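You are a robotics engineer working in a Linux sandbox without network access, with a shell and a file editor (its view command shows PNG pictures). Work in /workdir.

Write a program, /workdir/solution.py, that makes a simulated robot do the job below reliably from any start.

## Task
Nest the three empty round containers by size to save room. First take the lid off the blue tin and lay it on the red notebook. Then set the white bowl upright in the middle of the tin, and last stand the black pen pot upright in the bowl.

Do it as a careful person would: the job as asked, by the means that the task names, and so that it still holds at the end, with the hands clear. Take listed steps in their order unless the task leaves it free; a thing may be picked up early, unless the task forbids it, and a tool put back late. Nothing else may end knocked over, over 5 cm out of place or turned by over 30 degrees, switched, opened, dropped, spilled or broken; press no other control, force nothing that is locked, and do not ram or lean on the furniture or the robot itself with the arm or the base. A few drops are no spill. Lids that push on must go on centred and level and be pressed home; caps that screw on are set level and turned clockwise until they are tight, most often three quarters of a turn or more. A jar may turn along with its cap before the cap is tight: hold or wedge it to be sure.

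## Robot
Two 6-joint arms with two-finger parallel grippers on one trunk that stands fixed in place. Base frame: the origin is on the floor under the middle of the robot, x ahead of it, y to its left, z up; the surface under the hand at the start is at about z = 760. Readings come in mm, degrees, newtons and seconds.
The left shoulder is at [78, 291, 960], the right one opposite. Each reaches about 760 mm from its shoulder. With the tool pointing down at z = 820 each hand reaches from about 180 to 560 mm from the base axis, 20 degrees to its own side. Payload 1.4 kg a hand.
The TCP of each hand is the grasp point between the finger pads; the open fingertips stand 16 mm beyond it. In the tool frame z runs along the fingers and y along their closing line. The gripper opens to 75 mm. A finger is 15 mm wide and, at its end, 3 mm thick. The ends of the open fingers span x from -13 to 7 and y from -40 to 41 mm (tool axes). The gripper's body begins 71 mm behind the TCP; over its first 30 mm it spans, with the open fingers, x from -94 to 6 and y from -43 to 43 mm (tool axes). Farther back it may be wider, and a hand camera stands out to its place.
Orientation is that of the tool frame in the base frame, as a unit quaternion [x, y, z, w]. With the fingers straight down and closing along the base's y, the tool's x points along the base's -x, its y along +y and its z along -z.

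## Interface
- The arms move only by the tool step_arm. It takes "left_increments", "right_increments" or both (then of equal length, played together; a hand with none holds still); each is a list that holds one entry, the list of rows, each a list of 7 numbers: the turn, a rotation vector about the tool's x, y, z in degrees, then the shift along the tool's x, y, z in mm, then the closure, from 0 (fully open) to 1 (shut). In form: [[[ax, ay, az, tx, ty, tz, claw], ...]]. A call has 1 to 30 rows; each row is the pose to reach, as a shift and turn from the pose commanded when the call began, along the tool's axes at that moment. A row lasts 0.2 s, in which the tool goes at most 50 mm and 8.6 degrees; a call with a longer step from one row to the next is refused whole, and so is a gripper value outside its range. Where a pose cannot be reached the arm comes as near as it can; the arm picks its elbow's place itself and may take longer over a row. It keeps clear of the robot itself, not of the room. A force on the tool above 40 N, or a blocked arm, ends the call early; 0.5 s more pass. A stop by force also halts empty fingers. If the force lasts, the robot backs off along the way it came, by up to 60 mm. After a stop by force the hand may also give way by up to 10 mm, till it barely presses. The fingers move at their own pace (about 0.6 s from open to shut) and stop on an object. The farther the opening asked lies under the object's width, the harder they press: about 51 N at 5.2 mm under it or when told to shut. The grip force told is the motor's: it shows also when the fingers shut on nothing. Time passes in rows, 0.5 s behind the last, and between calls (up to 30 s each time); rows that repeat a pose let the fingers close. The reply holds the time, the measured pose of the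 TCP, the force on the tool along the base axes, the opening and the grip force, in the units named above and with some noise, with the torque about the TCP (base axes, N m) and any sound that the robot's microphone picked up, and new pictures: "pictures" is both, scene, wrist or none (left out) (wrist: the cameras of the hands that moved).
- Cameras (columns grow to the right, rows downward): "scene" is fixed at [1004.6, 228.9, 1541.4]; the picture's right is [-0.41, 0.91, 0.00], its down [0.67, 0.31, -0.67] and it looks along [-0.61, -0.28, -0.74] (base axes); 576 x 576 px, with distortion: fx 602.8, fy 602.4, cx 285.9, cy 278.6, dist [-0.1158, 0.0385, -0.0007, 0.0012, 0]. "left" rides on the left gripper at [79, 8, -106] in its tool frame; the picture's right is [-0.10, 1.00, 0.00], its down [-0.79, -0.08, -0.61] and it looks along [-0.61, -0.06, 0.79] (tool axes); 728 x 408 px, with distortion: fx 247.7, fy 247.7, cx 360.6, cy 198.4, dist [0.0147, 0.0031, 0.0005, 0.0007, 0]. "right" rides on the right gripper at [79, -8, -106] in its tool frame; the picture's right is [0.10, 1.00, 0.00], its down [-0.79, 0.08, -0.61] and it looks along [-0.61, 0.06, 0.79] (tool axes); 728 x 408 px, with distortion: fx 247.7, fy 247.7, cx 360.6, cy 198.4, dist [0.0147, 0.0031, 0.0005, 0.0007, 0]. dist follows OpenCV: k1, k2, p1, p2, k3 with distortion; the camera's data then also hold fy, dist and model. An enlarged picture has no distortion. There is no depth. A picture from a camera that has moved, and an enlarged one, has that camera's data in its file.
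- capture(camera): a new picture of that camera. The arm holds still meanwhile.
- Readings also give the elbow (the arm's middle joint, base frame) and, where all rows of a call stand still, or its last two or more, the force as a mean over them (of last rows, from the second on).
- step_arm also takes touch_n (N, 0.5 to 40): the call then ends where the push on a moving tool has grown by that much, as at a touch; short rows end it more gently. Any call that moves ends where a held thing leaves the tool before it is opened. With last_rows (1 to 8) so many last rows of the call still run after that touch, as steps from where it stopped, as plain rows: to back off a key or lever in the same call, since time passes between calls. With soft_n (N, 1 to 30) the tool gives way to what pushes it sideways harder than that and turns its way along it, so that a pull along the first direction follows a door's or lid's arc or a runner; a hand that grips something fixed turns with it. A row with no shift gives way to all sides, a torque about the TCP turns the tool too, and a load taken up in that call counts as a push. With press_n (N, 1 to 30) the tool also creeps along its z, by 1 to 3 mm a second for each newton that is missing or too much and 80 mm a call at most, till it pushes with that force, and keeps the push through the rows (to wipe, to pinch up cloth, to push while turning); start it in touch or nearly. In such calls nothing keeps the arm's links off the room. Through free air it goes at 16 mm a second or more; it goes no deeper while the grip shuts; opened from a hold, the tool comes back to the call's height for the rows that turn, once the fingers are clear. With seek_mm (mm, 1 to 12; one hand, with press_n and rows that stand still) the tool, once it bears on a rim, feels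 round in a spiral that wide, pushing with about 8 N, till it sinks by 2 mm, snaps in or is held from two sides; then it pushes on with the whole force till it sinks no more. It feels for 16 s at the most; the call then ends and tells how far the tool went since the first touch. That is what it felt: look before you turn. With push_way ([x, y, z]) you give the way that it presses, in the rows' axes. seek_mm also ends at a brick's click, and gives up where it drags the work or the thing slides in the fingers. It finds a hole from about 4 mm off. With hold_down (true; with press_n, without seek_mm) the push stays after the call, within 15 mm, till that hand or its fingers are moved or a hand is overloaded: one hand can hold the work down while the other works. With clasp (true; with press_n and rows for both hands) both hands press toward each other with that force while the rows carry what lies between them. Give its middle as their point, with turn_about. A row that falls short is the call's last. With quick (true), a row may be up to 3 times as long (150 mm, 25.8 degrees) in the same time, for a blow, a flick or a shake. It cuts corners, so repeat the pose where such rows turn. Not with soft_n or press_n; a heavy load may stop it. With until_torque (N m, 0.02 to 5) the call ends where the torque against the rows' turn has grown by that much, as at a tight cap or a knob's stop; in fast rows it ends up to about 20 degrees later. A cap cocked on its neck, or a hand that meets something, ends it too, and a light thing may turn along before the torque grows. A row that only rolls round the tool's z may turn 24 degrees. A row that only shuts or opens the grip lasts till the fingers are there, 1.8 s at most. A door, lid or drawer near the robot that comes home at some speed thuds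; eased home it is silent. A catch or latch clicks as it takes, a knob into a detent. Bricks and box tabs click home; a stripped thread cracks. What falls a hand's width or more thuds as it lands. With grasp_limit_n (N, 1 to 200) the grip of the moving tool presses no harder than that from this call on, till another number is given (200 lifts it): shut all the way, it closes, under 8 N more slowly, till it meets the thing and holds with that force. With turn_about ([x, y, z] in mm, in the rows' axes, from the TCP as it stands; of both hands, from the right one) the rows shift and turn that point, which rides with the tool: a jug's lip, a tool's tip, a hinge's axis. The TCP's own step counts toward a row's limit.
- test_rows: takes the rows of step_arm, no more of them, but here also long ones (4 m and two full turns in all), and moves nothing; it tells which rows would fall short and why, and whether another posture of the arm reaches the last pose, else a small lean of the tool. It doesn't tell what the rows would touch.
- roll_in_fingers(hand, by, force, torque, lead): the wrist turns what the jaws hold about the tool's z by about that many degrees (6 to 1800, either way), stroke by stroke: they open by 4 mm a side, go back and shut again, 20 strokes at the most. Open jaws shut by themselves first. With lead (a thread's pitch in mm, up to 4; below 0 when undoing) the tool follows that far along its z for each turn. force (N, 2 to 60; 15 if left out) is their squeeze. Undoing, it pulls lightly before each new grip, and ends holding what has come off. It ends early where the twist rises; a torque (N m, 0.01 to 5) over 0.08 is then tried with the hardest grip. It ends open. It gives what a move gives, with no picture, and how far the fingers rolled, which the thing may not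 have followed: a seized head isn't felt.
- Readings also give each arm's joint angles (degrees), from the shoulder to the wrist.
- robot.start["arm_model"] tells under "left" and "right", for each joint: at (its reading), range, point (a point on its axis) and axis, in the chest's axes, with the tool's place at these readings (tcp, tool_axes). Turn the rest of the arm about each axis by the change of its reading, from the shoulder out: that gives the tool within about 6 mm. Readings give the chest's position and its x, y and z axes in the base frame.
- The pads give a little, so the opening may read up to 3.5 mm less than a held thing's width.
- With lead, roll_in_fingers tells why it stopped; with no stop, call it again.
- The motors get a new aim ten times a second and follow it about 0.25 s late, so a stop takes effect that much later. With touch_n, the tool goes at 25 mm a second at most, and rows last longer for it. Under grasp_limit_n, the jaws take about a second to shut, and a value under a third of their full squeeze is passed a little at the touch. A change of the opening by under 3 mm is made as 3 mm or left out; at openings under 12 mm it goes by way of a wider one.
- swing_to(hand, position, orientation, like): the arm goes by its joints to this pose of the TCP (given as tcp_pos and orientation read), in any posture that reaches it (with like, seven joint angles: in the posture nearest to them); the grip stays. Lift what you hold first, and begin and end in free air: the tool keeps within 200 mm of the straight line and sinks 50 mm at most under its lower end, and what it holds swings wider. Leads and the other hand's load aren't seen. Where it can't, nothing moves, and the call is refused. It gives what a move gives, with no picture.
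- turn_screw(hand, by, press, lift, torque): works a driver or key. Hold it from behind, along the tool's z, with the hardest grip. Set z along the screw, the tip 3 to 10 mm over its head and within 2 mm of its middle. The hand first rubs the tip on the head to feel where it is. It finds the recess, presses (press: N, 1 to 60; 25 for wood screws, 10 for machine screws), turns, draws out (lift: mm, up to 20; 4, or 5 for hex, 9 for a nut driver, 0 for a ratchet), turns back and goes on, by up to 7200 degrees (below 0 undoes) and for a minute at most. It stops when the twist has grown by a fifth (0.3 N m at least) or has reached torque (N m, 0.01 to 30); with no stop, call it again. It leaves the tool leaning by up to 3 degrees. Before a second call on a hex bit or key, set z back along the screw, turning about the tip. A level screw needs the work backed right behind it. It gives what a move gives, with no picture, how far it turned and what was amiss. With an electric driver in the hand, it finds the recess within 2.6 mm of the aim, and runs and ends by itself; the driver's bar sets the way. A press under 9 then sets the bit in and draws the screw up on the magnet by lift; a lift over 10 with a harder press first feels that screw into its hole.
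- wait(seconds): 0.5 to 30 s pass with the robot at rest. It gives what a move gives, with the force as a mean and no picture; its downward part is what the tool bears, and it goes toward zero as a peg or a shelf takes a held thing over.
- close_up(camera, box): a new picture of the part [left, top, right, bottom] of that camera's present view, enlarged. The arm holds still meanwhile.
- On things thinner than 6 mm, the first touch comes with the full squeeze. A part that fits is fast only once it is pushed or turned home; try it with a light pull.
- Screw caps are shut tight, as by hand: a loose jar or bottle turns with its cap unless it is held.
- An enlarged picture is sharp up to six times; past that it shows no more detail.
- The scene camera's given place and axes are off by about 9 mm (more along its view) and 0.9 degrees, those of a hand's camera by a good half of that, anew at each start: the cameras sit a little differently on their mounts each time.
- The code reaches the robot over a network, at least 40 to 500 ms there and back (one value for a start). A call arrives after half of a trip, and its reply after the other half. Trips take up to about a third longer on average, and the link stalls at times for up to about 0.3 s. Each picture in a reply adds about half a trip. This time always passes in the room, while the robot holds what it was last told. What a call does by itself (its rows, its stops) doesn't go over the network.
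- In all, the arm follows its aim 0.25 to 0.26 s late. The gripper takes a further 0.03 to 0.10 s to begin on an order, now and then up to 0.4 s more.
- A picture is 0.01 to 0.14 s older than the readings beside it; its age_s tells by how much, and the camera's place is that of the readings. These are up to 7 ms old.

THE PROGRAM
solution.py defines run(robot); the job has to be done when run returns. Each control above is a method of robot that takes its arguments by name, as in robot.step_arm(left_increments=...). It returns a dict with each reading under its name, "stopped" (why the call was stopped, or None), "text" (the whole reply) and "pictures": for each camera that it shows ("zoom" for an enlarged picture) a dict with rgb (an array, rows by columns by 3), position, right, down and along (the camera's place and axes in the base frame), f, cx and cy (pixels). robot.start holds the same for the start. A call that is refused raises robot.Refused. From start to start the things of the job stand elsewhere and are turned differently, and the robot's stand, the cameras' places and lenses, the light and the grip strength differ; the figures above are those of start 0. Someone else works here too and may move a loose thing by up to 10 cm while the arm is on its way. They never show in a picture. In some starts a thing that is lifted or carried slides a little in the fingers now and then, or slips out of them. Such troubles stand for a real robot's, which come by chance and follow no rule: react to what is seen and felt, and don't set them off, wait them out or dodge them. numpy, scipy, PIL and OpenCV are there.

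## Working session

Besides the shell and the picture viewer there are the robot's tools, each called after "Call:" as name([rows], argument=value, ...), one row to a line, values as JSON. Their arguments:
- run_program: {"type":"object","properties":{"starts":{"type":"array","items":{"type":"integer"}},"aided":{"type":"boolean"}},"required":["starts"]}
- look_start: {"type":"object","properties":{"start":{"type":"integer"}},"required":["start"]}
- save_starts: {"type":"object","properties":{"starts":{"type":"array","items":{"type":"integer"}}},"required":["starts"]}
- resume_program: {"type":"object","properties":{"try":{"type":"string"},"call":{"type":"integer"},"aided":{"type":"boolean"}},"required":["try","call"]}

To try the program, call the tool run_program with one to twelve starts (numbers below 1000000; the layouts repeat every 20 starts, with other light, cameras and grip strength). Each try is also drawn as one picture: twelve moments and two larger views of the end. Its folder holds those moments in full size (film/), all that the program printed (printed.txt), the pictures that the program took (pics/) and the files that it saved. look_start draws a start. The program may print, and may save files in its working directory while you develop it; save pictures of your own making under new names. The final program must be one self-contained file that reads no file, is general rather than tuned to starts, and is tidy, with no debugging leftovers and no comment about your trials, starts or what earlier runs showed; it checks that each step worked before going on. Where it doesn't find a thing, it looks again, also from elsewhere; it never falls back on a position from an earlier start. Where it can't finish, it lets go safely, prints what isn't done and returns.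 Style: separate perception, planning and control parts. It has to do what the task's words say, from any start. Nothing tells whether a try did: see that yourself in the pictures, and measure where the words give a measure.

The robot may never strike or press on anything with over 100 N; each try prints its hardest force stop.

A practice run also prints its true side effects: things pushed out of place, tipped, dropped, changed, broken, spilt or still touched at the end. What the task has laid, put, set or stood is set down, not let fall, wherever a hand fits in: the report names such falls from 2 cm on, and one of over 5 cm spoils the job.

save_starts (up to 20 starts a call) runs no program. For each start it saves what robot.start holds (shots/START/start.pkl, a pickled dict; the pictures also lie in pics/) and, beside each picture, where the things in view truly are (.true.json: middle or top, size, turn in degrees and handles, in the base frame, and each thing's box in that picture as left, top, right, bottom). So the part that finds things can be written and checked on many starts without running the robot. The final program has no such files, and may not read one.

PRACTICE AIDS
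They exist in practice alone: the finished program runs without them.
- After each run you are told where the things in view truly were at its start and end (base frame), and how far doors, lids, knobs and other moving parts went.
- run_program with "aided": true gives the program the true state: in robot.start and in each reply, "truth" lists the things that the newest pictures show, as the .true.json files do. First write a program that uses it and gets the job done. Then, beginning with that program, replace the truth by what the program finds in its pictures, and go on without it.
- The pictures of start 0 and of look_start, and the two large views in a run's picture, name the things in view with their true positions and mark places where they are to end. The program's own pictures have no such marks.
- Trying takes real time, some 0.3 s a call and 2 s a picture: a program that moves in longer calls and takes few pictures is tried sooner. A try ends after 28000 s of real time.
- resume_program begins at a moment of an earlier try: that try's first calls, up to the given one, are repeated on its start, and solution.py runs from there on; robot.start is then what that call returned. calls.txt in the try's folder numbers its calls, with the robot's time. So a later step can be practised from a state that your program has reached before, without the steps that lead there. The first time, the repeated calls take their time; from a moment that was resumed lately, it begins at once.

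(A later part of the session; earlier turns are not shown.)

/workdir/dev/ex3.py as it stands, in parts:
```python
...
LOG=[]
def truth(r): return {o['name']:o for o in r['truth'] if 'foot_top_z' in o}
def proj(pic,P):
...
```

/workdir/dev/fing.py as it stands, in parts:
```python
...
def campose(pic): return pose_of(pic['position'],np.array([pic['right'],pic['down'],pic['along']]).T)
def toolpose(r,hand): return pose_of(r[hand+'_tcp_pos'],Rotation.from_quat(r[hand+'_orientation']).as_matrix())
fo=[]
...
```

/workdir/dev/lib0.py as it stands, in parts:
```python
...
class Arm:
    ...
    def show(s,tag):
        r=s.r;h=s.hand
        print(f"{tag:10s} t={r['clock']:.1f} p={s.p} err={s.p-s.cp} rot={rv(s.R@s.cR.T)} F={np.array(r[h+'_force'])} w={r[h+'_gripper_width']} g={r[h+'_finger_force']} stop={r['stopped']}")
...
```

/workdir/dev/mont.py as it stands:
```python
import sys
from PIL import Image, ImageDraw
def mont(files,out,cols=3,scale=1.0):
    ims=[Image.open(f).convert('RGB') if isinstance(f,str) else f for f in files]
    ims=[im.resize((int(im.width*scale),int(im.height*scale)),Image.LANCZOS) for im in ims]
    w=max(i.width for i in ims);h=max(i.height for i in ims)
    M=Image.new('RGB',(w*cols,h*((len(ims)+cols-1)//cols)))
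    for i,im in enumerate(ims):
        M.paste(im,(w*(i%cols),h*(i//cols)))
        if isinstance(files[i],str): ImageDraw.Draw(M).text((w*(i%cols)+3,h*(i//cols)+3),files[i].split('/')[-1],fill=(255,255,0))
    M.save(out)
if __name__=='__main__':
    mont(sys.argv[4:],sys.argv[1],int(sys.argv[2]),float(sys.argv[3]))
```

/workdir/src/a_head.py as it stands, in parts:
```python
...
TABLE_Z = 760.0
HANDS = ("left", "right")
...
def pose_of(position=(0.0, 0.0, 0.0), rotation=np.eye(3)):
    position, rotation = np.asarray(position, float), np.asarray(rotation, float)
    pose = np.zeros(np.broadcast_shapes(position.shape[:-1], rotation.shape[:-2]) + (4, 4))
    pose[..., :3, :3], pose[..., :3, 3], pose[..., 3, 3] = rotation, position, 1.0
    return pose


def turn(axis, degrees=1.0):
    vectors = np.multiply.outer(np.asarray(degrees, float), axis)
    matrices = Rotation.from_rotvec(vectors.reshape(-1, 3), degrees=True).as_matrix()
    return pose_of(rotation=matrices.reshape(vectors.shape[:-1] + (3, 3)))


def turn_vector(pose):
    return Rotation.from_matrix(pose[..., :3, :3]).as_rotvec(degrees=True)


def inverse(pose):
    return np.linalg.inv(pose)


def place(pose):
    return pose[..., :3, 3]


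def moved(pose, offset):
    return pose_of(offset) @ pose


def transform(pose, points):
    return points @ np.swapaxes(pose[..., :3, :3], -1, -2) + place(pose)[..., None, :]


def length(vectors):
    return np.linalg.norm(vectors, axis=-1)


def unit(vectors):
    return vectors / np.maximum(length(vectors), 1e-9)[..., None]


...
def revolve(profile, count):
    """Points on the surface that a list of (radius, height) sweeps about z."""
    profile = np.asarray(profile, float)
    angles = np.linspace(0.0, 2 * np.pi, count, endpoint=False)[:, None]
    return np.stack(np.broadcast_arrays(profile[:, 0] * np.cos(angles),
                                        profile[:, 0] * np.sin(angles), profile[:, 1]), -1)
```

```bash
cd /workdir; python3 - <<'E'
import pickle,numpy as np,json
for s in range(20):
    st=pickle.load(open(f'shots/{s}/start.pkl','rb'));t={o['name']:o for o in json.load(open(f'shots/{s}/pics/000_scene.true.json'))['things'] if 'centre' in o}
    print(s,st['chest position'],np.round(st['pictures']['scene']['position']),[ [int(x) for x in t[n]['centre'][:2]] for n in ('notions tin','button bowl','pen pot','notebook')],t['notebook']['yaw'])
E
ls runs/003_start0/pics | grep png | tr '\n' ' '; python3 dev/mont.py dev/a.png 3 0.8 $(ls runs/003_start0/pics/*zoom.png | tail -6)
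```

```text
0 [0.0, -0.1, 960.0] [1005.  229. 1541.] [[476, -37], [635, 177], [745, -80], [269, -152]] 132.0
1 [-0.2, -0.1, 959.9] [1102.  211. 1456.] [[513, -90], [423, 229], [700, 4], [364, -330]] -32.0
2 [-0.1, 0.0, 959.8] [ 868. -457. 1640.] [[511, -73], [733, 98], [721, -136], [329, -288]] -165.0
3 [-0.0, 0.0, 960.1] [1116.  534. 1766.] [[405, -108], [588, 145], [669, -199], [287, -335]] 38.0
4 [-0.0, -0.1, 960.0] [ 916. -621. 1511.] [[476, -37], [686, 182], [674, -183], [395, -277]] -15.0
5 [-0.0, 0.1, 959.8] [ 846.  222. 1656.] [[405, -108], [542, 150], [640, -100], [289, -308]] -111.0
6 [0.0, 0.2, 960.2] [1100.  -82. 1590.] [[476, -37], [639, 214], [721, -110], [282, -337]] -122.0
7 [0.2, 0.0, 959.8] [ 796.  288. 1587.] [[476, -108], [687, -11], [718, -257], [318, -326]] -35.0
8 [0.1, 0.0, 960.0] [1024.  402. 1403.] [[440, -73], [618, 126], [606, -155], [283, -310]] -39.0
9 [-0.0, 0.0, 959.9] [1024.  599. 1734.] [[513, -190], [435, 63], [667, 64], [552, -488]] -52.0
10 [-0.1, -0.0, 960.0] [1296.  596. 1567.] [[405, -108], [549, 185], [640, -122], [262, -398]] 33.0
11 [-0.0, 0.1, 960.1] [ 882.  354. 1592.] [[440, -73], [571, 210], [697, -190], [351, -252]] -131.0
12 [0.0, 0.0, 960.1] [1041.   26. 1495.] [[440, -73], [609, 15], [726, -187], [295, -292]] 86.0
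13 [-0.0, 0.0, 959.9] [1119.  116. 1504.] [[476, -108], [680, 22], [624, -188], [362, -324]] 16.0
14 [-0.0, 0.1, 959.8] [1065. -284. 1534.] [[440, -73], [518, 214], [614, -226], [363, -311]] -135.0
15 [0.0, 0.1, 960.0] [ 739.  483. 1589.] [[440, -73], [516, 198], [649, -220], [313, -356]] -69.0
16 [0.0, -0.1, 960.1] [1010.  176. 1529.] [[440, -143], [691, 6], [573, -291], [278, -322]] -49.0
17 [0.2, -0.1, 959.9] [1083.  103. 1558.] [[440, -73], [704, 57], [626, -208], [365, -298]] 40.0
18 [0.0, 0.1, 959.8] [ 903.  297. 1558.] [[476, -108], [670, 43], [769, -188], [297, -355]] 92.0
19 [-0.0, 0.0, 959.9] [ 721.  593. 1711.] [[413, 260], [393, 489], [615, 468], [378, -85]] -36.0
000_left.png 000_right.png 000_scene.png 002_zoom.png 003_zoom.png 006_zoom.png 007_zoom.png 008_left.png 010_zoom.png 011_zoom.png 012_zoom.png 
```

View /workdir/dev/a.png

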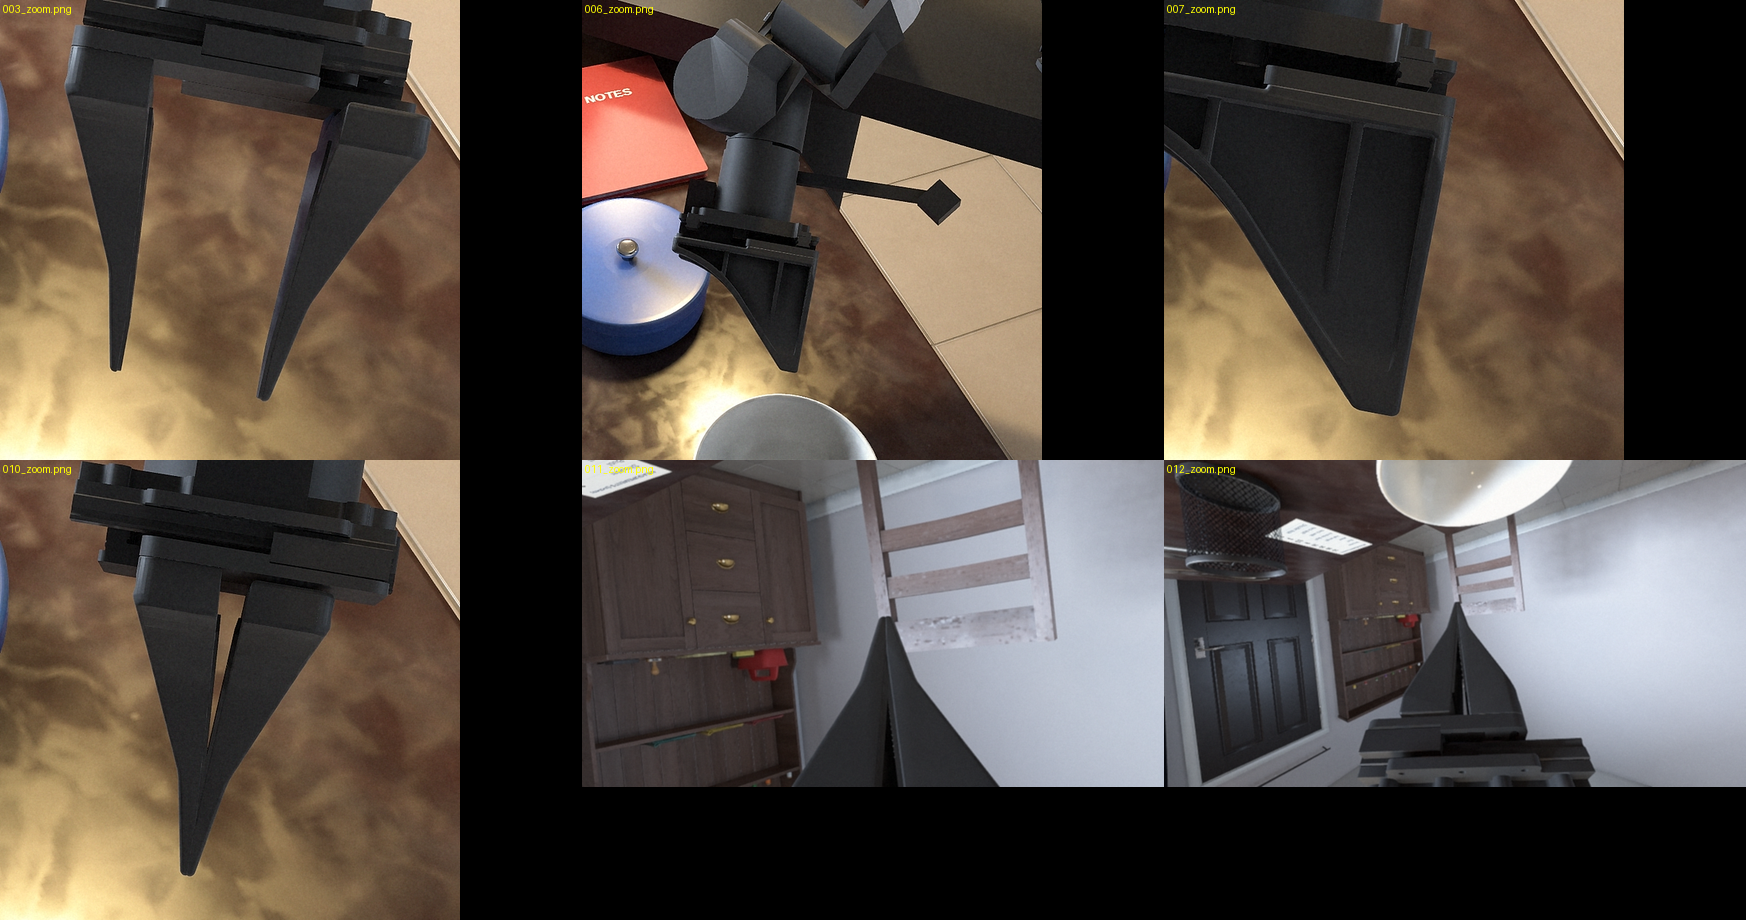

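```bash
cd /workdir; mkdir -p dev/old; cp src/*.py dev/old/; git -C /workdir status >/dev/null 2>&1 || true
mv src/a_head.py src/a1_head.py
cat > src/a2_things.py <<'E'


# ======================================================================================
# The things
# ======================================================================================

@dataclass(frozen=True, eq=False)
class Thing:
    """A thing's shape. Profiles and sections are lists of (radius, height) about its z.

    wall is its shell and rim the height of its widest part. A camera sees edges around its
    solids, along both sides of its rings, at the flanks of its tubes and along its lines.
    """
    name: str
    wall: tuple = ()
    rim: float = 0.0
    solids: tuple = ()
    rings: tuple = ()
    tubes: tuple = ()
    lines: tuple = ()
    colour: str = "grey"

    def middle(self, pose):
        """The middle of the rim when the thing has that pose."""
        return place(pose) + self.rim * pose[..., :3, 2]

    def surface(self, pose, count=20):
        return transform(pose, revolve(self.wall, count).reshape(-1, 3))


def band(inner, outer, low, high):
    return (inner, low), (outer, low), (outer, high), (inner, high)


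LID_SEAT, TIN_FLOOR, BOWL_FLOOR = 36.0, 1.0, 9.0
LID_TOP = ((80.2, 0.0), (80.2, 12.2), (79.7, 14.2), (78.3, 15.6), (76.4, 16.1))
LID_KNOB = ((6.0, 25.9), (8.8, 28.0), (9.5, 30.5), (8.8, 33.0), (7.0, 34.0))
BOWL_SIDE = ((34.0, 0.0), (51.0, 16.0), (55.0, 20.5), (58.4, 25.0), (62.1, 30.0), (65.3, 35.0), (67.9, 40.0),
             (70.1, 45.0), (71.8, 50.0), (73.1, 55.0), (74.2, 60.5), (75.0, 66.3), (74.7, 66.7))

LID = Thing("lid", ((80, 0), (80, 16), (10, 16), (10, 34), (0, 34)), 16.0,
            solids=(LID_TOP, LID_KNOB), colour="blue")
SEATED_LID = replace(LID, solids=(((76.8, -LID_SEAT), (77.9, 1.0 - LID_SEAT)) + LID_TOP, LID_KNOB))
TIN = Thing("tin", ((0, 0), (78, 0), (78, 50)), 50.0, solids=(((76.8, 0.0), (77.9, 1.0), (77.9, 50.0)),),
            rings=(band(77.0, 77.9, 49.5, 50.0),), colour="blue")
BOWL = Thing("bowl", ((0, 0), (34, 0), (58, 25), (70, 45), (75, 67)), 67.0, solids=(BOWL_SIDE,), colour="white")
POT = Thing("pen pot", ((0, 0), (41, 0), (41, 49), (41, 97)), 94.0, tubes=((40.0, 8.0, 88.0),),
            rings=(band(38.1, 40.8, 89.9, 96.4), band(39.6, 40.9, 0.2, 5.9)))
NOTEBOOK = Thing("notebook", ((0, 0), (125, 0)))
NOTEBOOK_SIZE, NOTEBOOK_TOP = np.array([150.0, 210.0]), TABLE_Z + 13.0

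FINGER_EDGE = np.array([(-28.3, 0.5, -13.1), (-17.8, -0.1, 0.0), (-9.1, -0.1, 9.7), (-4.7, -0.1, 14.4), (5.3, 0.0, 14.8),
                        (6.0, 2.6, 15.2), (5.8, 5.1, 2.8), (5.8, 7.7, -12.2), (5.8, 11.9, -22.3), (5.6, 17.6, -35.3)])
FINGER_BASE = np.array([(7.0, 0.0, -70.0), (7.0, 30.0, -70.0), (-60.0, 0.0, -50.0), (-60.0, 22.0, -50.0)])


def both_fingers(points, opening):
    """Points of one finger, with y counted from its pad, on both fingers in the tool frame."""
    return tuple((points + opening / 2 * Y) * (1, side, 1) for side in (-1, 1))
E
cat > src/b_perc.py <<'E'


# ======================================================================================
# Perception
# ======================================================================================

class View:
    """A picture, its camera (moved by the correction) and what is known to stand in its way."""

    def __init__(self, picture, correction=np.eye(4)):
        self.axes = np.array([picture[name] for name in ("right", "down", "along")], float) @ correction[:3, :3].T
        self.origin = transform(correction, np.array([picture["position"]], float))[0]
        self.focal = np.array([picture["f"], picture.get("fy", picture["f"])], float)
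        self.centre = np.array([picture["cx"], picture["cy"]], float)
        self.distortion = np.asarray(picture.get("dist", np.zeros(5)), float)
        self.rgb = np.asarray(picture["rgb"])[..., :3].astype(np.float32)
        self.lab = cv2.cvtColor(self.rgb / 255.0, cv2.COLOR_RGB2Lab) * np.float32([1.0, 1.5, 1.5])
        self.size = np.array(self.rgb.shape[1::-1])
        self.free = np.zeros(self.rgb.shape[:2], np.uint8)
        self.free[3:-3, 3:-3] = 1
        self.things = {}

    def flat(self, points):
        local = (points - self.origin) @ self.axes.T
        return np.clip(local[..., :2] / np.maximum(local[..., 2:], 1.0), -3.0, 3.0)

    def project(self, points):
        x, y = np.moveaxis(self.flat(points), -1, 0)
        k1, k2, p1, p2, k3 = self.distortion
        square = x * x + y * y
        gain = 1 + square * (k1 + square * (k2 + square * k3))
        bent = np.stack([x * gain + 2 * p1 * x * y + p2 * (square + 2 * x * x),
                         y * gain + p1 * (square + 2 * y * y) + 2 * p2 * x * y], -1)
        return bent * self.focal + self.centre

    def scale(self, points):
        """Pixels to the millimetre at those points."""
        return self.focal[0] / np.maximum((points - self.origin) @ self.axes[2], 1.0)

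    def cells(self, points):
        """The rows and columns at which the points appear, kept within the picture."""
        column, row = np.moveaxis(np.clip(np.rint(self.project(points)), 0, self.size - 1).astype(int), -1, 0)
        return row, column

    def sample(self, pixels):
        pixels = pixels.astype(np.float32)
        return cv2.remap(self.lab, pixels[..., 0], pixels[..., 1], cv2.INTER_LINEAR, borderMode=cv2.BORDER_REPLICATE)

    def hide_hull(self, points, border):
        hull = cv2.convexHull(np.rint(self.project(points)).astype(np.int32))
        cv2.fillConvexPoly(self.free, hull, 0)
        cv2.polylines(self.free, [hull], True, 0, border)

    def hide_balls(self, centres, radii):
        for pixel, radius in zip(self.project(centres), radii * self.scale(centres)):
            cv2.circle(self.free, (int(pixel[0]), int(pixel[1])), int(min(radius, 2000)), 0, -1)

    def behind(self, points, profile, pose, skip, thickness):
        """Which points a round wall hides, leaving out the first skip mm of each line of sight."""
        sights = self.origin - points
        reaches = np.minimum(np.arange(skip, 240.0, 2 * thickness), length(sights)[:, None])
        local = transform(inverse(pose), points[:, None] + unit(sights)[:, None] * reaches[..., None])
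        section = np.stack([length(local[..., :2]), local[..., 2]], -1)
        hidden = np.zeros(len(points), bool)
        for first, last in zip(np.array(profile[:-1], float), np.array(profile[1:], float)):
            share = np.clip((section - first) @ (last - first) / length(last - first) ** 2, 0.0, 1.0)
            hidden |= (length(section - first - share[..., None] * (last - first)) < thickness).any(1)
        return hidden

    def sees(self, points, on=None):
        """Which points, on that thing, neither the robot nor another thing hides."""
        seen = self.free[self.cells(points)] > 0
        for thing, pose in self.things.items():
            if thing is not NOTEBOOK and (on is None or thing.name != on.name):
                sights = unit(self.origin - points)
                close = seen & (length(np.cross(thing.middle(pose) - points, sights)) < 115.0)
                seen[close] = ~self.behind(points[close], thing.wall, pose, 5.0, 2.5)
        return seen

    def box(self, points, border):
        """The part of the picture, in its own proportions, that holds the points."""
        pixels = np.clip(self.project(points), 0, self.size - 1)
        low, high = pixels.min(0), pixels.max(0)
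        share = ((high - low + 2 * border * self.scale(points.mean(0))) / self.size).max()
        half = np.clip(share, 1 / 6, 1.0) * (self.size - 1) / 2
        middle = np.clip((low + high) / 2, half, self.size - 1 - half)
        return [int(round(value)) for value in (*(middle - half), *(middle + half))]


@dataclass
class Edges:
    """A thing's edges as one view shows them, cut into short stretches of nine points each."""
    points: np.ndarray
    normals: np.ndarray
    outer: np.ndarray

    def __getitem__(self, chosen):
        return Edges(self.points[chosen], self.normals[chosen], self.outer[chosen])

    def __len__(self):
        return len(self.points)

    @property
    def middles(self):
        return self.points[:, 4]


def solid_outline(profile, pose, view):
    points = transform(pose, revolve(profile, 120).reshape(-1, 3))
    hull = cv2.convexHull(view.flat(points).astype(np.float32) * 1000, returnPoints=False)[:, 0]
    return points[np.r_[hull, hull[0]]]


def ring_outlines(section, pose, view):
    """The two closed curves along which lines of sight graze a ring."""
    section, eye = np.asarray(section), transform(inverse(pose), view.origin[None])[0]
    points = revolve(section, 120)
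    sights = section - np.c_[unit(points[:, 0, :2]) @ eye[:2], np.full(len(points), eye[2])][:, None]
    mean = sights.mean(1, keepdims=True)
    angles = np.arctan2(mean[..., 0] * sights[..., 1] - mean[..., 1] * sights[..., 0], np.sum(mean * sights, -1))
    around = np.r_[np.arange(len(points)), 0]
    return [transform(pose, points[around, pick[around]]) for pick in (angles.argmax(1), angles.argmin(1))]


def tube_flanks(radius, low, high, pose, view):
    eye = transform(inverse(pose), view.origin[None])[0]
    if length(eye[:2]) < 1.5 * radius:
        return []
    angles = np.arctan2(eye[1], eye[0]) + np.array([-1, 1]) * np.arccos(radius / length(eye[:2]))
    return [transform(pose, np.array([(radius * np.cos(angle), radius * np.sin(angle), z) for z in (low, high)]))
            for angle in angles]


def stretches(curve, view, stretch):
    """Cut a curve into stretches of about so many pixels; the normals point outward."""
    run = np.r_[0.0, np.cumsum(length(np.diff(view.project(curve), axis=0)) + 1e-6)]
    count = int(np.clip(run[-1] / stretch + 0.5, 6 if len(curve) > 2 else 1, 110))
    at = (np.arange(count * 9) + 0.5) / (count * 9) * run[-1]
    points = np.stack([np.interp(at, run, column) for column in curve.T], -1)
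    pixels = view.project(points)
    normals = unit(ndimage.uniform_filter1d(np.gradient(pixels, axis=0), 3, axis=0))[:, ::-1] * (1, -1)
    normals *= 1.0 if np.sum(normals * (pixels - pixels.mean(0))) >= 0 else -1.0
    return points.reshape(count, 9, 3), normals.reshape(count, 9, 2)


def edges_of(thing, pose, view, stretch=16.0):
    curves = [solid_outline(profile, pose, view) for profile in thing.solids]
    for section in thing.rings:
        curves += ring_outlines(section, pose, view)[bool(thing.solids):]
    for tube in thing.tubes:
        curves += tube_flanks(*tube, pose, view)
    curves += [transform(pose, line[index:index + 2]) for line in thing.lines for index in range(len(line) - 1)]
    points, normals = zip(*(stretches(curve, view, stretch) for curve in curves))
    outer = np.arange(sum(map(len, points))) < len(points[0]) * bool(thing.solids)
    edges = Edges(np.vstack(points), np.vstack(normals), outer)
    for section in thing.rings:
        (inner, low), (outside, high) = np.min(section, 0), np.max(section, 0)
        wall = [((inner + outside) / 2, z) for z in (low, high)]
        edges = edges[~view.behind(edges.middles, wall, pose, 12.0, 1.2)]
    return edges


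INWARD_CHANGE = {"white": np.array([1.0, 0.0, 0.0]), "blue": np.array([0.0, 0.0, -1.0]), "grey": np.zeros(3)}


def edge_strength(view, edges, colour, reach, blur):
    """For each stretch, how much of an edge there is at each offset along its normal."""
    step = max(0.5, blur / 2)
    offsets = step * np.arange(-np.ceil((reach + 3 * blur) / step), np.ceil((reach + 3 * blur) / step) + 1)
    pixels = view.project(edges.points)[..., None, :] + edges.normals[..., None, :] * offsets[:, None]
    strips = view.sample(pixels.reshape(-1, len(offsets), 2)).reshape(*pixels.shape[:3], 3).mean(1)
    change = -2.5 * blur / step * ndimage.gaussian_filter1d(strips, blur / step, axis=1, order=1, mode="nearest")
    expected = INWARD_CHANGE[colour]
    agrees = np.where(edges.outer[:, None] & expected.any(), 0.55 + 0.45 * np.tanh(4 * unit(change) @ expected), 1.0)
    return offsets, np.log1p(length(change) * agrees ** 2 / 2.0)


def nudged(thing, pose, change):
    """The pose shifted, and turned about the middle of the thing's rim, by six numbers."""
    return moved(pose @ pose_of(thing.rim * Z) @ turn(change[3:]) @ pose_of(-thing.rim * Z), change[:3])


def edge_motion(view, edges, thing, pose):
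    """How far, in pixels along its normal, each stretch moves with each of the six numbers."""
    here = view.project(edges.middles)
    steps = [nudged(thing, pose, 0.1 * step) @ inverse(pose) for step in np.eye(6)]
    return np.stack([10 * np.sum((view.project(transform(step, edges.middles)) - here) * edges.normals[:, 4], -1)
                     for step in steps], -1)


def best_change(offsets, strength, motion, stiffness, drift, reach):
    """The change that lays most stretches on edges: a narrowing random search."""
    random = np.random.default_rng(0)
    rows = np.arange(len(motion))
    shape = np.linalg.cholesky(np.linalg.inv(motion.T @ motion / len(motion) / (reach / 4) ** 2 + stiffness))
    mean = best = np.zeros(motion.shape[1])
    for _ in range(6):
        trials = np.vstack([best, mean + random.standard_normal((400, len(mean))) @ shape.T])
        at = np.clip((trials @ motion.T - offsets[0]) / (offsets[1] - offsets[0]), 0, len(offsets) - 1.001)
        index = at.astype(int)
        found = strength[rows, index] * (1 - at + index) + strength[rows, index + 1] * (at - index)
        away = trials + drift
        order = np.argsort(0.01 * np.sum(away @ stiffness * away, -1) - found.mean(1))
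        best, elite = trials[order[0]], trials[order[:30]]
        mean = (elite.mean(0) + best) / 2
        shape = np.linalg.cholesky(np.cov(elite.T) + 0.05 * shape @ shape.T)
    return best


def nearest_peaks(offsets, strength, reach):
    """For each stretch the offset of its strongest edge nearby, and whether that edge stands out."""
    peak = (strength[:, 1:-1] >= strength[:, :-2]) & (strength[:, 1:-1] > strength[:, 2:])
    peak &= np.abs(offsets[1:-1]) <= reach
    index = np.argmax(np.where(peak, strength[:, 1:-1], 0.0), 1) + 1
    before, top, after = (strength[np.arange(len(index)), index + step] for step in (-1, 0, 1))
    between = (after - before) / np.maximum(4 * top - 2 * (before + after), 1e-6)
    return offsets[index] + (offsets[1] - offsets[0]) * between, peak.any(1) & (top > np.median(strength, 1) + 0.3)


@dataclass
class Sighting:
    """A fitted pose, the share of its edges in view and how well the picture bears them out."""
    pose: np.ndarray
    seen: float = 0.0
    support: float = 0.0
    score: float = 0.0

    def __bool__(self):
        return bool(self.seen > 0.25 and self.support > 0.55 and self.score > 0.4)

    @property
    def merit(self):
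        return bool(self), self.score * np.sqrt(self.seen)


def fit(view, thing, pose, expected, spread, reach=12.0):
    """Lay the thing's edges on those of the picture, starting from pose, within reach pixels.

    spread tells how far it may lie from expected: mm sideways, mm in height and degrees.
    """
    stiffness = np.diag(1.0 / np.repeat(spread, (2, 1, 3)) ** 2)
    for window, blur in ((reach, reach / 6), (reach / 2, reach / 10), (4.0, 1.0), (3.0, 1.0)):
        every = edges_of(thing, pose, view)
        edges = every[view.sees(every.middles, thing) & view.free[view.cells(every.points)].all(1)]
        if len(edges) < 10:
            return Sighting(pose)
        offsets, strength = edge_strength(view, edges, thing.colour, max(window, 8.0), max(blur, 1.0))
        motion = edge_motion(view, edges, thing, pose)
        drift = np.r_[thing.middle(pose) - thing.middle(expected), turn_vector(inverse(expected) @ pose)]
        before, pose = pose, nudged(thing, pose, best_change(offsets, strength, motion, stiffness, drift, window))
    found, clear = nearest_peaks(offsets, strength, 2.0)
    weights = clear.astype(float)
    for _ in range(4):
        change = np.linalg.solve((motion.T * weights) @ motion + stiffness, (motion.T * weights) @ found - stiffness @ drift)
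        weights = clear / (1 + ((found - motion @ change) / 0.7) ** 2)
    return Sighting(nudged(thing, before, change), len(edges) / len(every),
                    np.mean(clear & (np.abs(found - motion @ change) < 1.3)),
                    np.mean(strength[:, len(offsets) // 2] - strength.mean(1)))


class EdgeMap:
    """Edge strength by direction, made tolerant, for trying a thing at many places at once."""

    DIRECTIONS = 12

    def __init__(self, view, tolerance):
        self.view, blur = view, max(0.7, tolerance / 2.5)
        smooth = cv2.GaussianBlur(view.lab, (0, 0), blur)
        across, down = (cv2.Sobel(smooth, cv2.CV_32F, *order, scale=blur / 8) for order in ((1, 0), (0, 1)))
        squares = [cv2.transform(a * b, np.ones((1, 3))) for a, b in ((across, across), (across, down), (down, down))]
        maps = np.array([np.log1p(np.sqrt(np.abs(cv2.transform(cv2.merge(squares), np.array([[c * c, 2 * c * s, s * s]])))))
                         for c, s in revolve([(1.0, 0.0)], 2 * self.DIRECTIONS)[:self.DIRECTIONS, 0, :2]])
        maps = np.clip(maps - np.roll(maps, self.DIRECTIONS // 2, 0), 0.0, 0.7)
        maps = [cv2.GaussianBlur(layer, (0, 0), 0.6 * tolerance) for layer in maps]
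        around = (int(7 * tolerance) * 2 + 1,) * 2
        self.maps = np.array([(layer - 0.7 * cv2.blur(layer, around)) * view.free for layer in maps])

    def scores(self, thing, pose, shifts):
        """How well the thing's edges meet the picture's at each shift of the pose."""
        edges = edges_of(thing, pose, self.view, 8.0)
        edges = edges[:: len(edges) // 120 + 1]
        angles = np.arctan2(edges.normals[:, 4, 1], edges.normals[:, 4, 0])
        layers = np.rint(angles / np.pi * self.DIRECTIONS).astype(int) % self.DIRECTIONS
        return self.maps[(layers, *self.view.cells(edges.middles + shifts[:, None]))].mean(1)


def grid(half_widths, steps):
    axes = [step * np.arange(-np.ceil(half / step), np.ceil(half / step) + 1)
            for half, step in zip(half_widths, np.broadcast_to(steps, 3))]
    return np.stack(np.meshgrid(*axes, indexing="ij"), -1).reshape(-1, 3)


def best_apart(points, scores, count, apart):
    """The indices of the best scores whose points lie apart from each other."""
    scores, chosen = scores.copy(), []
    while len(chosen) < count and np.isfinite(scores).any():
        chosen.append(int(np.argmax(scores)))
        scores[length(points - points[chosen[-1]]) < apart] = -np.inf
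    return chosen


def locate(view, thing, expected, spread, tries=3):
    """Search for the thing within about three spreads of where it is expected."""
    widths, sight = np.repeat(spread[:2], (2, 1)), thing.middle(expected) - view.origin
    scale = view.scale(thing.middle(expected))
    step = max(widths.max() / 5.0, 2.5 / scale)
    across = unit(np.cross(sight, view.axes[1]))
    frame = np.array([across, np.cross(unit(sight), across), unit(sight)])
    steps = step * np.array([1.0, 1.0, max(1.0, length(sight) / max(thing.wall)[0] / 1.5)])
    if widths.min() < widths.max() / 2:
        frame, steps = np.eye(3), np.array([step, step, 2 * step])
    shifts = grid(2.5 * length(frame * widths), steps) @ frame
    shifts = shifts[length(shifts / widths) < 3.0]
    scores = EdgeMap(view, step * scale).scores(thing, expected, shifts)
    starts = [shifts[index] for index in best_apart(shifts @ frame.T / steps, scores, tries, 2.5)]
    return max((fit(view, thing, moved(expected, shift), expected, spread, max(8.0, 2.5 * step * scale))
                for shift in starts + [np.zeros(3)]), key=lambda sighting: sighting.merit)


TABLE_MIDDLE, TABLE_REACH = np.array([540.0, 0.0, 0.0]), (420.0, 720.0, 0.0)


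def has_its_colour(view, thing, pose):
    """Whether enough, or little enough, of the thing is blue: that tells its round look-alikes apart."""
    patch = np.zeros_like(view.free)
    cv2.fillConvexPoly(patch, cv2.convexHull(np.c_[view.cells(thing.surface(pose))[::-1]].astype(np.int32)), 1)
    red, _, blue = view.rgb[(patch & view.free) > 0].T
    share = np.sum(blue > 1.3 * red + 8.0) / max(len(red), 1)
    return share > (0.08 if thing is TIN else 0.3) if thing.colour == "blue" else share < 0.4


def search_table(view, thing, postures, count=3):
    """Poses, made of one of the postures shifted over the table, that the picture may show."""
    edge_map, tile = EdgeMap(view, 2.0), grid((60.0, 60.0, 0.0), 4.0)
    poses, scores = [], []
    for posture in postures:
        for centre in grid(TABLE_REACH, 120.0) + TABLE_MIDDLE:
            pose = moved(posture, centre)
            if view.free[view.cells(thing.middle(pose) + tile)].any():
                tile_scores = edge_map.scores(thing, pose, tile)
                for index in best_apart(tile, tile_scores, 2, 30.0):
                    poses.append(moved(pose, tile[index]))
                    scores.append(tile_scores[index])
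    if not poses:
        return []
    best = [poses[index] for index in best_apart(thing.middle(np.array(poses)), np.array(scores), 4 * count, 25.0)]
    return [pose for pose in best if has_its_colour(view, thing, pose)][:count]


def locate_notebook(view, expected=None):
    """The pose of the middle of the notebook's cover, from a map of what is red at its height."""
    cell = 4.0
    middle, reach = (TABLE_MIDDLE, TABLE_REACH) if expected is None else (place(expected), (260.0, 260.0, 0.0))
    points = grid(reach, cell) + (*middle[:2], NOTEBOOK_TOP)
    shape = (2 * int(np.ceil(reach[0] / cell)) + 1, -1)
    redness = np.clip((view.lab[view.cells(points)][:, 1] - 36.0) / 8.0, -1.0, 1.0)
    redness = (redness * view.sees(points)).reshape(shape).astype(np.float32)
    offsets = grid((150.0, 150.0, 0.0), cell)
    headings = turn(Z, np.arange(0.0, 180.0, 4.0))
    scores = []
    for heading in headings:
        inside = (NOTEBOOK_SIZE / 2 - np.abs(offsets @ heading[:3, :2])).min(1)
        kernel = np.clip(inside / cell + 0.5, 0.0, 1.0).reshape(int(np.sqrt(len(offsets))), -1)
        scores.append(cv2.filter2D(redness, -1, kernel / kernel.sum(), borderType=cv2.BORDER_CONSTANT).ravel())
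    scores = np.array(scores)
    if expected is not None:
        scores -= 0.02 * (1.0 - np.exp(-length(points - place(expected)) / 25.0))
    heading, index = np.unravel_index(np.argmax(scores), scores.shape)
    return moved(headings[heading], points[index]) if scores[heading, index] > 0.12 else None


def fit_fingers(view, tool, opening):
    """Where the picture shows the tool, going by the outline of its fingertips."""
    fingers = Thing("fingers", lines=both_fingers(FINGER_EDGE, opening))
    return fit(view, fingers, tool, tool, (3.5, 3.5, 0.4), 10.0 * view.scale(place(tool)))


def levelling(view, standing):
    """The likeliest correction of a camera that makes the things stand upright at their heights."""
    along = view.axes[2]
    doubt = np.zeros((6, 6))
    doubt[:3, :3], doubt[3:, 3:] = 5.0 ** 2 * np.eye(3) + 12.0 ** 2 * np.outer(along, along), 0.6 ** 2 * np.eye(3)
    rows, misses = [], []
    for thing, pose, height in standing:
        lever = np.radians(np.cross(thing.middle(pose) - view.origin, Z))
        tilt = np.degrees(np.cross(pose[:3, 2], Z))
        rows += [np.r_[Z, lever] / 1.5, np.r_[0, 0, 0, X] / 0.6, np.r_[0, 0, 0, Y] / 0.6]
        misses += [(height + thing.rim - thing.middle(pose)[2]) / 1.5, tilt[0] / 0.6, tilt[1] / 0.6]
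    rows = np.array(rows)
    change = np.linalg.solve(rows.T @ rows + inverse(doubt), rows.T @ misses)
    return pose_of(view.origin + change[:3]) @ turn(change[3:]) @ pose_of(-view.origin)
E
cat > dev/common.py <<'E'
import pickle,json,time,sys,glob
sys.path.insert(0,'/workdir/dev')
from mont import *
exec(''.join(open(f).read() for f in sorted(glob.glob('/workdir/src/[a-%s]*.py'%globals().get('UPTO','f')))))
np.set_printoptions(precision=1, suppress=True, linewidth=200)
NAMES={LID:'lid',SEATED_LID:'lid',TIN:'notions tin',BOWL:'button bowl',POT:'pen pot',NOTEBOOK:'notebook'}
def truth(r): return {o['name']:o for o in r['truth'] if 'foot_top_z' in o}
def tpose(r,k):
    o=truth(r)[NAMES[k]];return pose_of(o['centre'][:2]+[o['foot_top_z'][0]])
def start(s):
    st=pickle.load(open(f'/workdir/shots/{s}/start.pkl','rb'));st['truth']=json.load(open(f'/workdir/shots/{s}/pics/000_scene.true.json'))['things'];return st
def toolpose(r,hand): return pose_of(r[hand+'_tcp_pos'],Rotation.from_quat(r[hand+'_orientation']).as_matrix())
def draw(view,thing,pose,col=(0,255,0),im=None):
    if im is None:
        im=view.rgb.astype(np.uint8).copy();im[view.free==0]=im[view.free==0]//4*3+np.uint8([40,0,40])
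    e=edges_of(thing,pose,view)
    for p,s in zip(view.project(e.middles),view.sees(e.middles,thing)):
        if np.abs(p).max()<5000: cv2.circle(im,(int(round(p[0]*8)),int(round(p[1]*8))),10,col if s else (255,0,0),-1,cv2.LINE_AA,3)
    return im
E
cat > dev/t9.py <<'E'
UPTO='b'
exec(open('dev/common.py').read())
for s in range(20):
    st=start(s);v=View(st['pictures']['scene']);out=f'{s:2d} ';t0=time.time()
    for k,z in ((SEATED_LID,796),(BOWL,760),(POT,760)):
        c=search_table(v,k,[pose_of(z*Z)]);d=[int(length(place(p)-place(tpose(st,k)))) for p in c];out+=f'{k.name} {str(d):17s}'
    t1=time.time();n=locate_notebook(v);o=truth(st)['notebook']
    out+=f' nb {place(n)[:2]-o["centre"][:2]} {(turn_vector(n)[2]-o["yaw"]+90)%180-90:.0f}'
    for h in HANDS:
        T=toolpose(st,h);g=fit_fingers(View(st['pictures'][h]),T,st[h+'_gripper_width']);out+=f' {place(inverse(T)@g.pose)} {g.support:.2f} {g.score:.1f}'
    print(out,f'{t1-t0:.1f}')
E
python3 dev/t9.py
```

```text
 0 lid [13, 24]         bowl [5, 277, 486]    pen pot [12, 539, 353]    nb [ -9. -12.] 0 [-1.5  3.1 -3.2] 0.95 1.3 [-1.3 -0.5  4. ] 1.00 1.6 1.5
 1 lid [23, 25]         bowl [25, 549, 510]   pen pot [24, 102, 287]    nb [32. -2.] 0 [-3.6  0.3  8.8] 1.00 1.4 [ 0.9 -1.1 -1.1] 1.00 1.6 1.4
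 2 lid [11, 23]         bowl [10, 548, 701]   pen pot [13, 301, 45]     nb [-13. -12.] -3 [ 4.5 -1.3 -1.4] 0.64 0.9 [ 0.1 -1.6 -3.8] 1.00 1.8 1.4
 3 lid [9, 55]          bowl [6, 503, 553]    pen pot [12, 99, 370]     nb [-11.  -1.] -2 [2.6 1.7 1.7] 1.00 1.2 [-4.8 -0.7  4. ] 1.00 1.0 1.5
 4 lid [13, 56]         bowl [18, 642, 573]   pen pot [11, 82, 441]     nb [1. 9.] -1 [-0.   5.8 -0.9] 1.00 1.5 [-4.4 -2.7  4.8] 1.00 2.0 1.6Traceback (most recent call last):
  File "/workdir/dev/t9.py", line 8, in <module>
    out+=f' nb {place(n)[:2]-o["centre"][:2]} {(turn_vector(n)[2]-o["yaw"]+90)%180-90:.0f}'
                ~~~~~^^^
  File "<string>", line 50, in place
TypeError: 'NoneType' object is not subscriptable
```

```bash
cd /workdir; cat > dev/t10.py <<'E'
UPTO='b'
exec(open('dev/common.py').read())
ims=[]
for s in range(20):
    st=start(s);v=View(st['pictures']['scene']);o=truth(st)['notebook']
    P=transform(pose_of(o['centre'][:2]+[773])@turn(Z,o['yaw']),grid((55,80,0),3))
    T=grid(TABLE_REACH,6)+TABLE_MIDDLE+760*Z;T=T[(length(T-o['centre'])>160)&v.sees(T)]
    f=lambda Q:np.percentile(v.lab[v.cells(Q)][:,1]/1.5,(10,50,90,99))
    print(s,f(P),f(T),np.median(v.rgb[v.cells(P)],0))
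    u=v.project(P.mean(0)).astype(int);ims.append(Image.fromarray(v.rgb.astype(np.uint8)).crop((u[0]-100,u[1]-100,u[0]+100,u[1]+100)))
mont(ims,'dev/a.png',7)
E
python3 dev/t10.py
```

```text
0 [35.1 38.3 49.5 51.4] [-0.2  4.7  9.2 13. ] [239. 134. 110.]
1 [14.2 45.5 47.6 48.4] [ 1.1  5.6 11.4 13.9] [188.  74.  68.]
2 [31.2 36.2 39.5 40.5] [ 0.   2.1  7.3 10.3] [233. 132. 113.]
3 [33.1 35.4 37.2 42.5] [ 2.8  5.7  7.8 10.8] [180.  91.  89.]
4 [34.7 39.3 41.8 42.5] [-1.7  1.1  6.7 10.7] [213. 109.  94.]
5 [17.4 20.5 30.8 38.6] [-0.6  1.8  8.2 13.9] [255. 197. 192.]
6 [25.3 28.9 37.5 46.2] [ 1.   4.3  8.4 12.4] [188. 114. 105.]
7 [35.2 37.4 40.6 46.3] [ 2.3  5.6  8.9 12.2] [189.  97.  99.]
8 [19.5 26.3 44.1 48.2] [ 0.5  3.5  7.  12.3] [132.  70.  71.]
9 [25.5 33.1 34.4 36. ] [-0.9  2.6  7.8 13. ] [252. 165. 174.]
10 [20.3 41.6 49.  50.7] [ 0.   5.5  9.1 12.9] [254. 135. 131.]
11 [23.5 30.7 31.4 31.8] [-0.9  1.8  4.6  8.4] [121.  50.  48.]
12 [17.5 24.8 35.8 49.2] [ 1.   5.8  9.3 13.5] [224. 151. 152.]
13 [21.8 27.3 33.8 35.1] [ 0.   4.3 10.2 14.1] [247. 167. 166.]
14 [35.6 38.7 42.  44.5] [-0.6  2.7  7.  12. ] [250. 143. 127.]
15 [18.2 20.7 22.5 23.4] [ 0.7  3.7  6.8 10.3] [216. 167. 184.]
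16 [16.3 22.2 30.1 35.3] [ 0.2  4.   8.  12.7] [160. 103. 102.]
17 [28.2 31.9 34.1 35.1] [ 0.   4.2  7.5 11.1] [200. 123. 130.]
18 [29.1 32.1 34.1 37.4] [ 1.   3.9  7.  11.2] [166.  90.  94.]
19 [42.9 44.6 47.5 49. ] [ 0.   5.4  8.4 10.7] [230. 112. 106.]
```

View /workdir/dev/a.png

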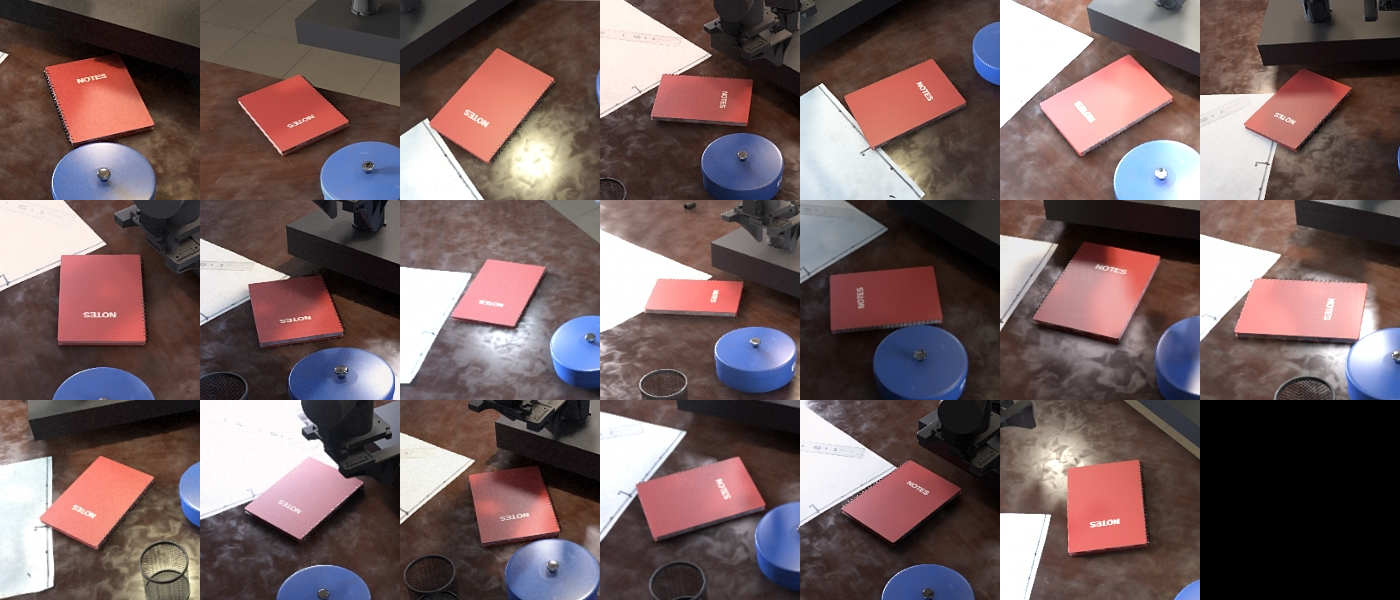

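```bash
cd /workdir; cat > dev/t10.py <<'E'
UPTO='b'
exec(open('dev/common.py').read())
for s in range(20):
    st=start(s);v=View(st['pictures']['scene']);out=f'{s:2d}'
    for k,z in ((SEATED_LID,796),(BOWL,760),(POT,760)):
        c=search_table(v,replace(k,colour='grey') if 0 else k,[pose_of(z*Z)])
        d=[length(place(p)-place(tpose(st,k))) for p in c]
        pose=c[int(np.argmin(d))] if len(d) and min(d)<45 else tpose(st,k)
        patch=np.zeros_like(v.free);cv2.fillConvexPoly(patch, cv2.convexHull(np.c_[v.cells(k.surface(pose))[::-1]].astype(np.int32)), 1)
        L=v.lab[patch>0]/(1,1.5,1.5);out+=f' {k.name} {[int(x) for x in d]} L{np.median(L[:,0]):.0f} b{np.percentile(L[:,2],(10,50,90)).round()}'
    print(out)
E
python3 dev/t10.py
```

```text
 0 lid [13, 24] L60 b[-33. -18.  -1.] bowl [5, 277, 486] L63 b[ 0.  5. 17.] pen pot [12, 539, 353] L17 b[-0.  2.  5.]
 1 lid [23, 25] L51 b[-40. -37. -24.] bowl [25, 549, 510] L67 b[2. 4. 7.] pen pot [24, 102, 287] L25 b[2. 5. 8.]
 2 lid [11, 23] L48 b[-43. -39. -32.] bowl [10, 548, 701] L72 b[-2.  0.  3.] pen pot [13, 301, 45] L21 b[-2. -1.  2.]
 3 lid [9, 55] L39 b[-32. -27. -16.] bowl [6, 503, 553] L59 b[1. 4. 9.] pen pot [12, 99, 370] L18 b[-1.  1.  3.]
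 4 lid [13, 56] L45 b[-43. -39. -30.] bowl [18, 642, 573] L72 b[-8. -4.  0.] pen pot [11, 82, 441] L18 b[-3. -1.  2.]
 5 lid [9, 33] L86 b[-32. -19.   0.] bowl [10, 471, 478] L100 b[-6.  0.  0.] pen pot [8, 43, 593] L40 b[-4. -2.  1.]
 6 lid [10, 32] L35 b[-41. -31. -17.] bowl [7, 611, 611] L50 b[-6. -1.  6.] pen pot [7, 554, 319] L29 b[ 3.  8. 18.]
 7 lid [11, 41] L44 b[-42. -38. -30.] bowl [13, 487, 777] L74 b[-3.  0.  3.] pen pot [14, 81, 394] L24 b[-3. -2.  0.]
 8 lid [16, 36, 39] L42 b[-37. -29.  -5.] bowl [14, 472, 217] L63 b[-13.  -4.   5.] pen pot [18, 272, 258] L12 b[-6. -3. -0.]
 9 lid [33, 76, 7] L57 b[-53. -44. -26.] bowl [29, 561, 531] L59 b[-9. -7. -2.] pen pot [21, 93, 41] L29 b[-4. -2.  3.]
10 lid [27, 96] L58 b[-46. -39. -22.] bowl [17, 615, 446] L84 b[0. 2. 4.] pen pot [32, 157, 385] L27 b[-1.  1.  5.]
11 lid [28, 47] L29 b[-32. -29. -24.] bowl [22, 482, 1047] L37 b[-6. -3. -0.] pen pot [35, 627, 442] L10 b[-3. -2. -0.]
12 lid [32, 64] L57 b[-34. -29.  -5.] bowl [25, 404, 441] L77 b[-3.  3. 11.] pen pot [18, 254, 678] L18 b[-1.  1.  3.]
13 lid [5, 36] L55 b[-43. -34.  -1.] bowl [2, 425, 394] L81 b[-4.  0.  9.] pen pot [4, 78, 228] L29 b[-1.  1.  4.]
14 lid [12, 49] L57 b[-38. -34. -21.] bowl [15, 524, 558] L59 b[-4. -1.  1.] pen pot [10, 42, 450] L49 b[ 7. 11. 18.]
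15 lid [12, 44] L38 b[-37. -34. -18.] bowl [8, 444, 571] L39 b[-1.  1.  7.] pen pot [15, 102, 641] L16 b[-5. -1.  1.]
16 lid [19, 44] L55 b[-30. -23. -11.] bowl [14, 774, 450] L63 b[-5.  0.  9.] pen pot [20, 91, 391] L13 b[-2.  0.  4.]
17 lid [17, 13] L47 b[-43. -31. -15.] bowl [15, 464, 458] L58 b[-7. -4.  0.] pen pot [21, 90, 244] L17 b[-3. -2.  2.]
18 lid [14, 50] L31 b[-37. -32. -15.] bowl [17, 480, 727] L37 b[-2.  1.  4.] pen pot [17, 72, 832] L13 b[-3. -0.  2.]
19 lid [12] L64 b[-47. -39. -18.] bowl [11, 920, 549] L70 b[-5. -3.  0.] pen pot [13, 222, 741] L29 b[-4. -3.  0.]
```

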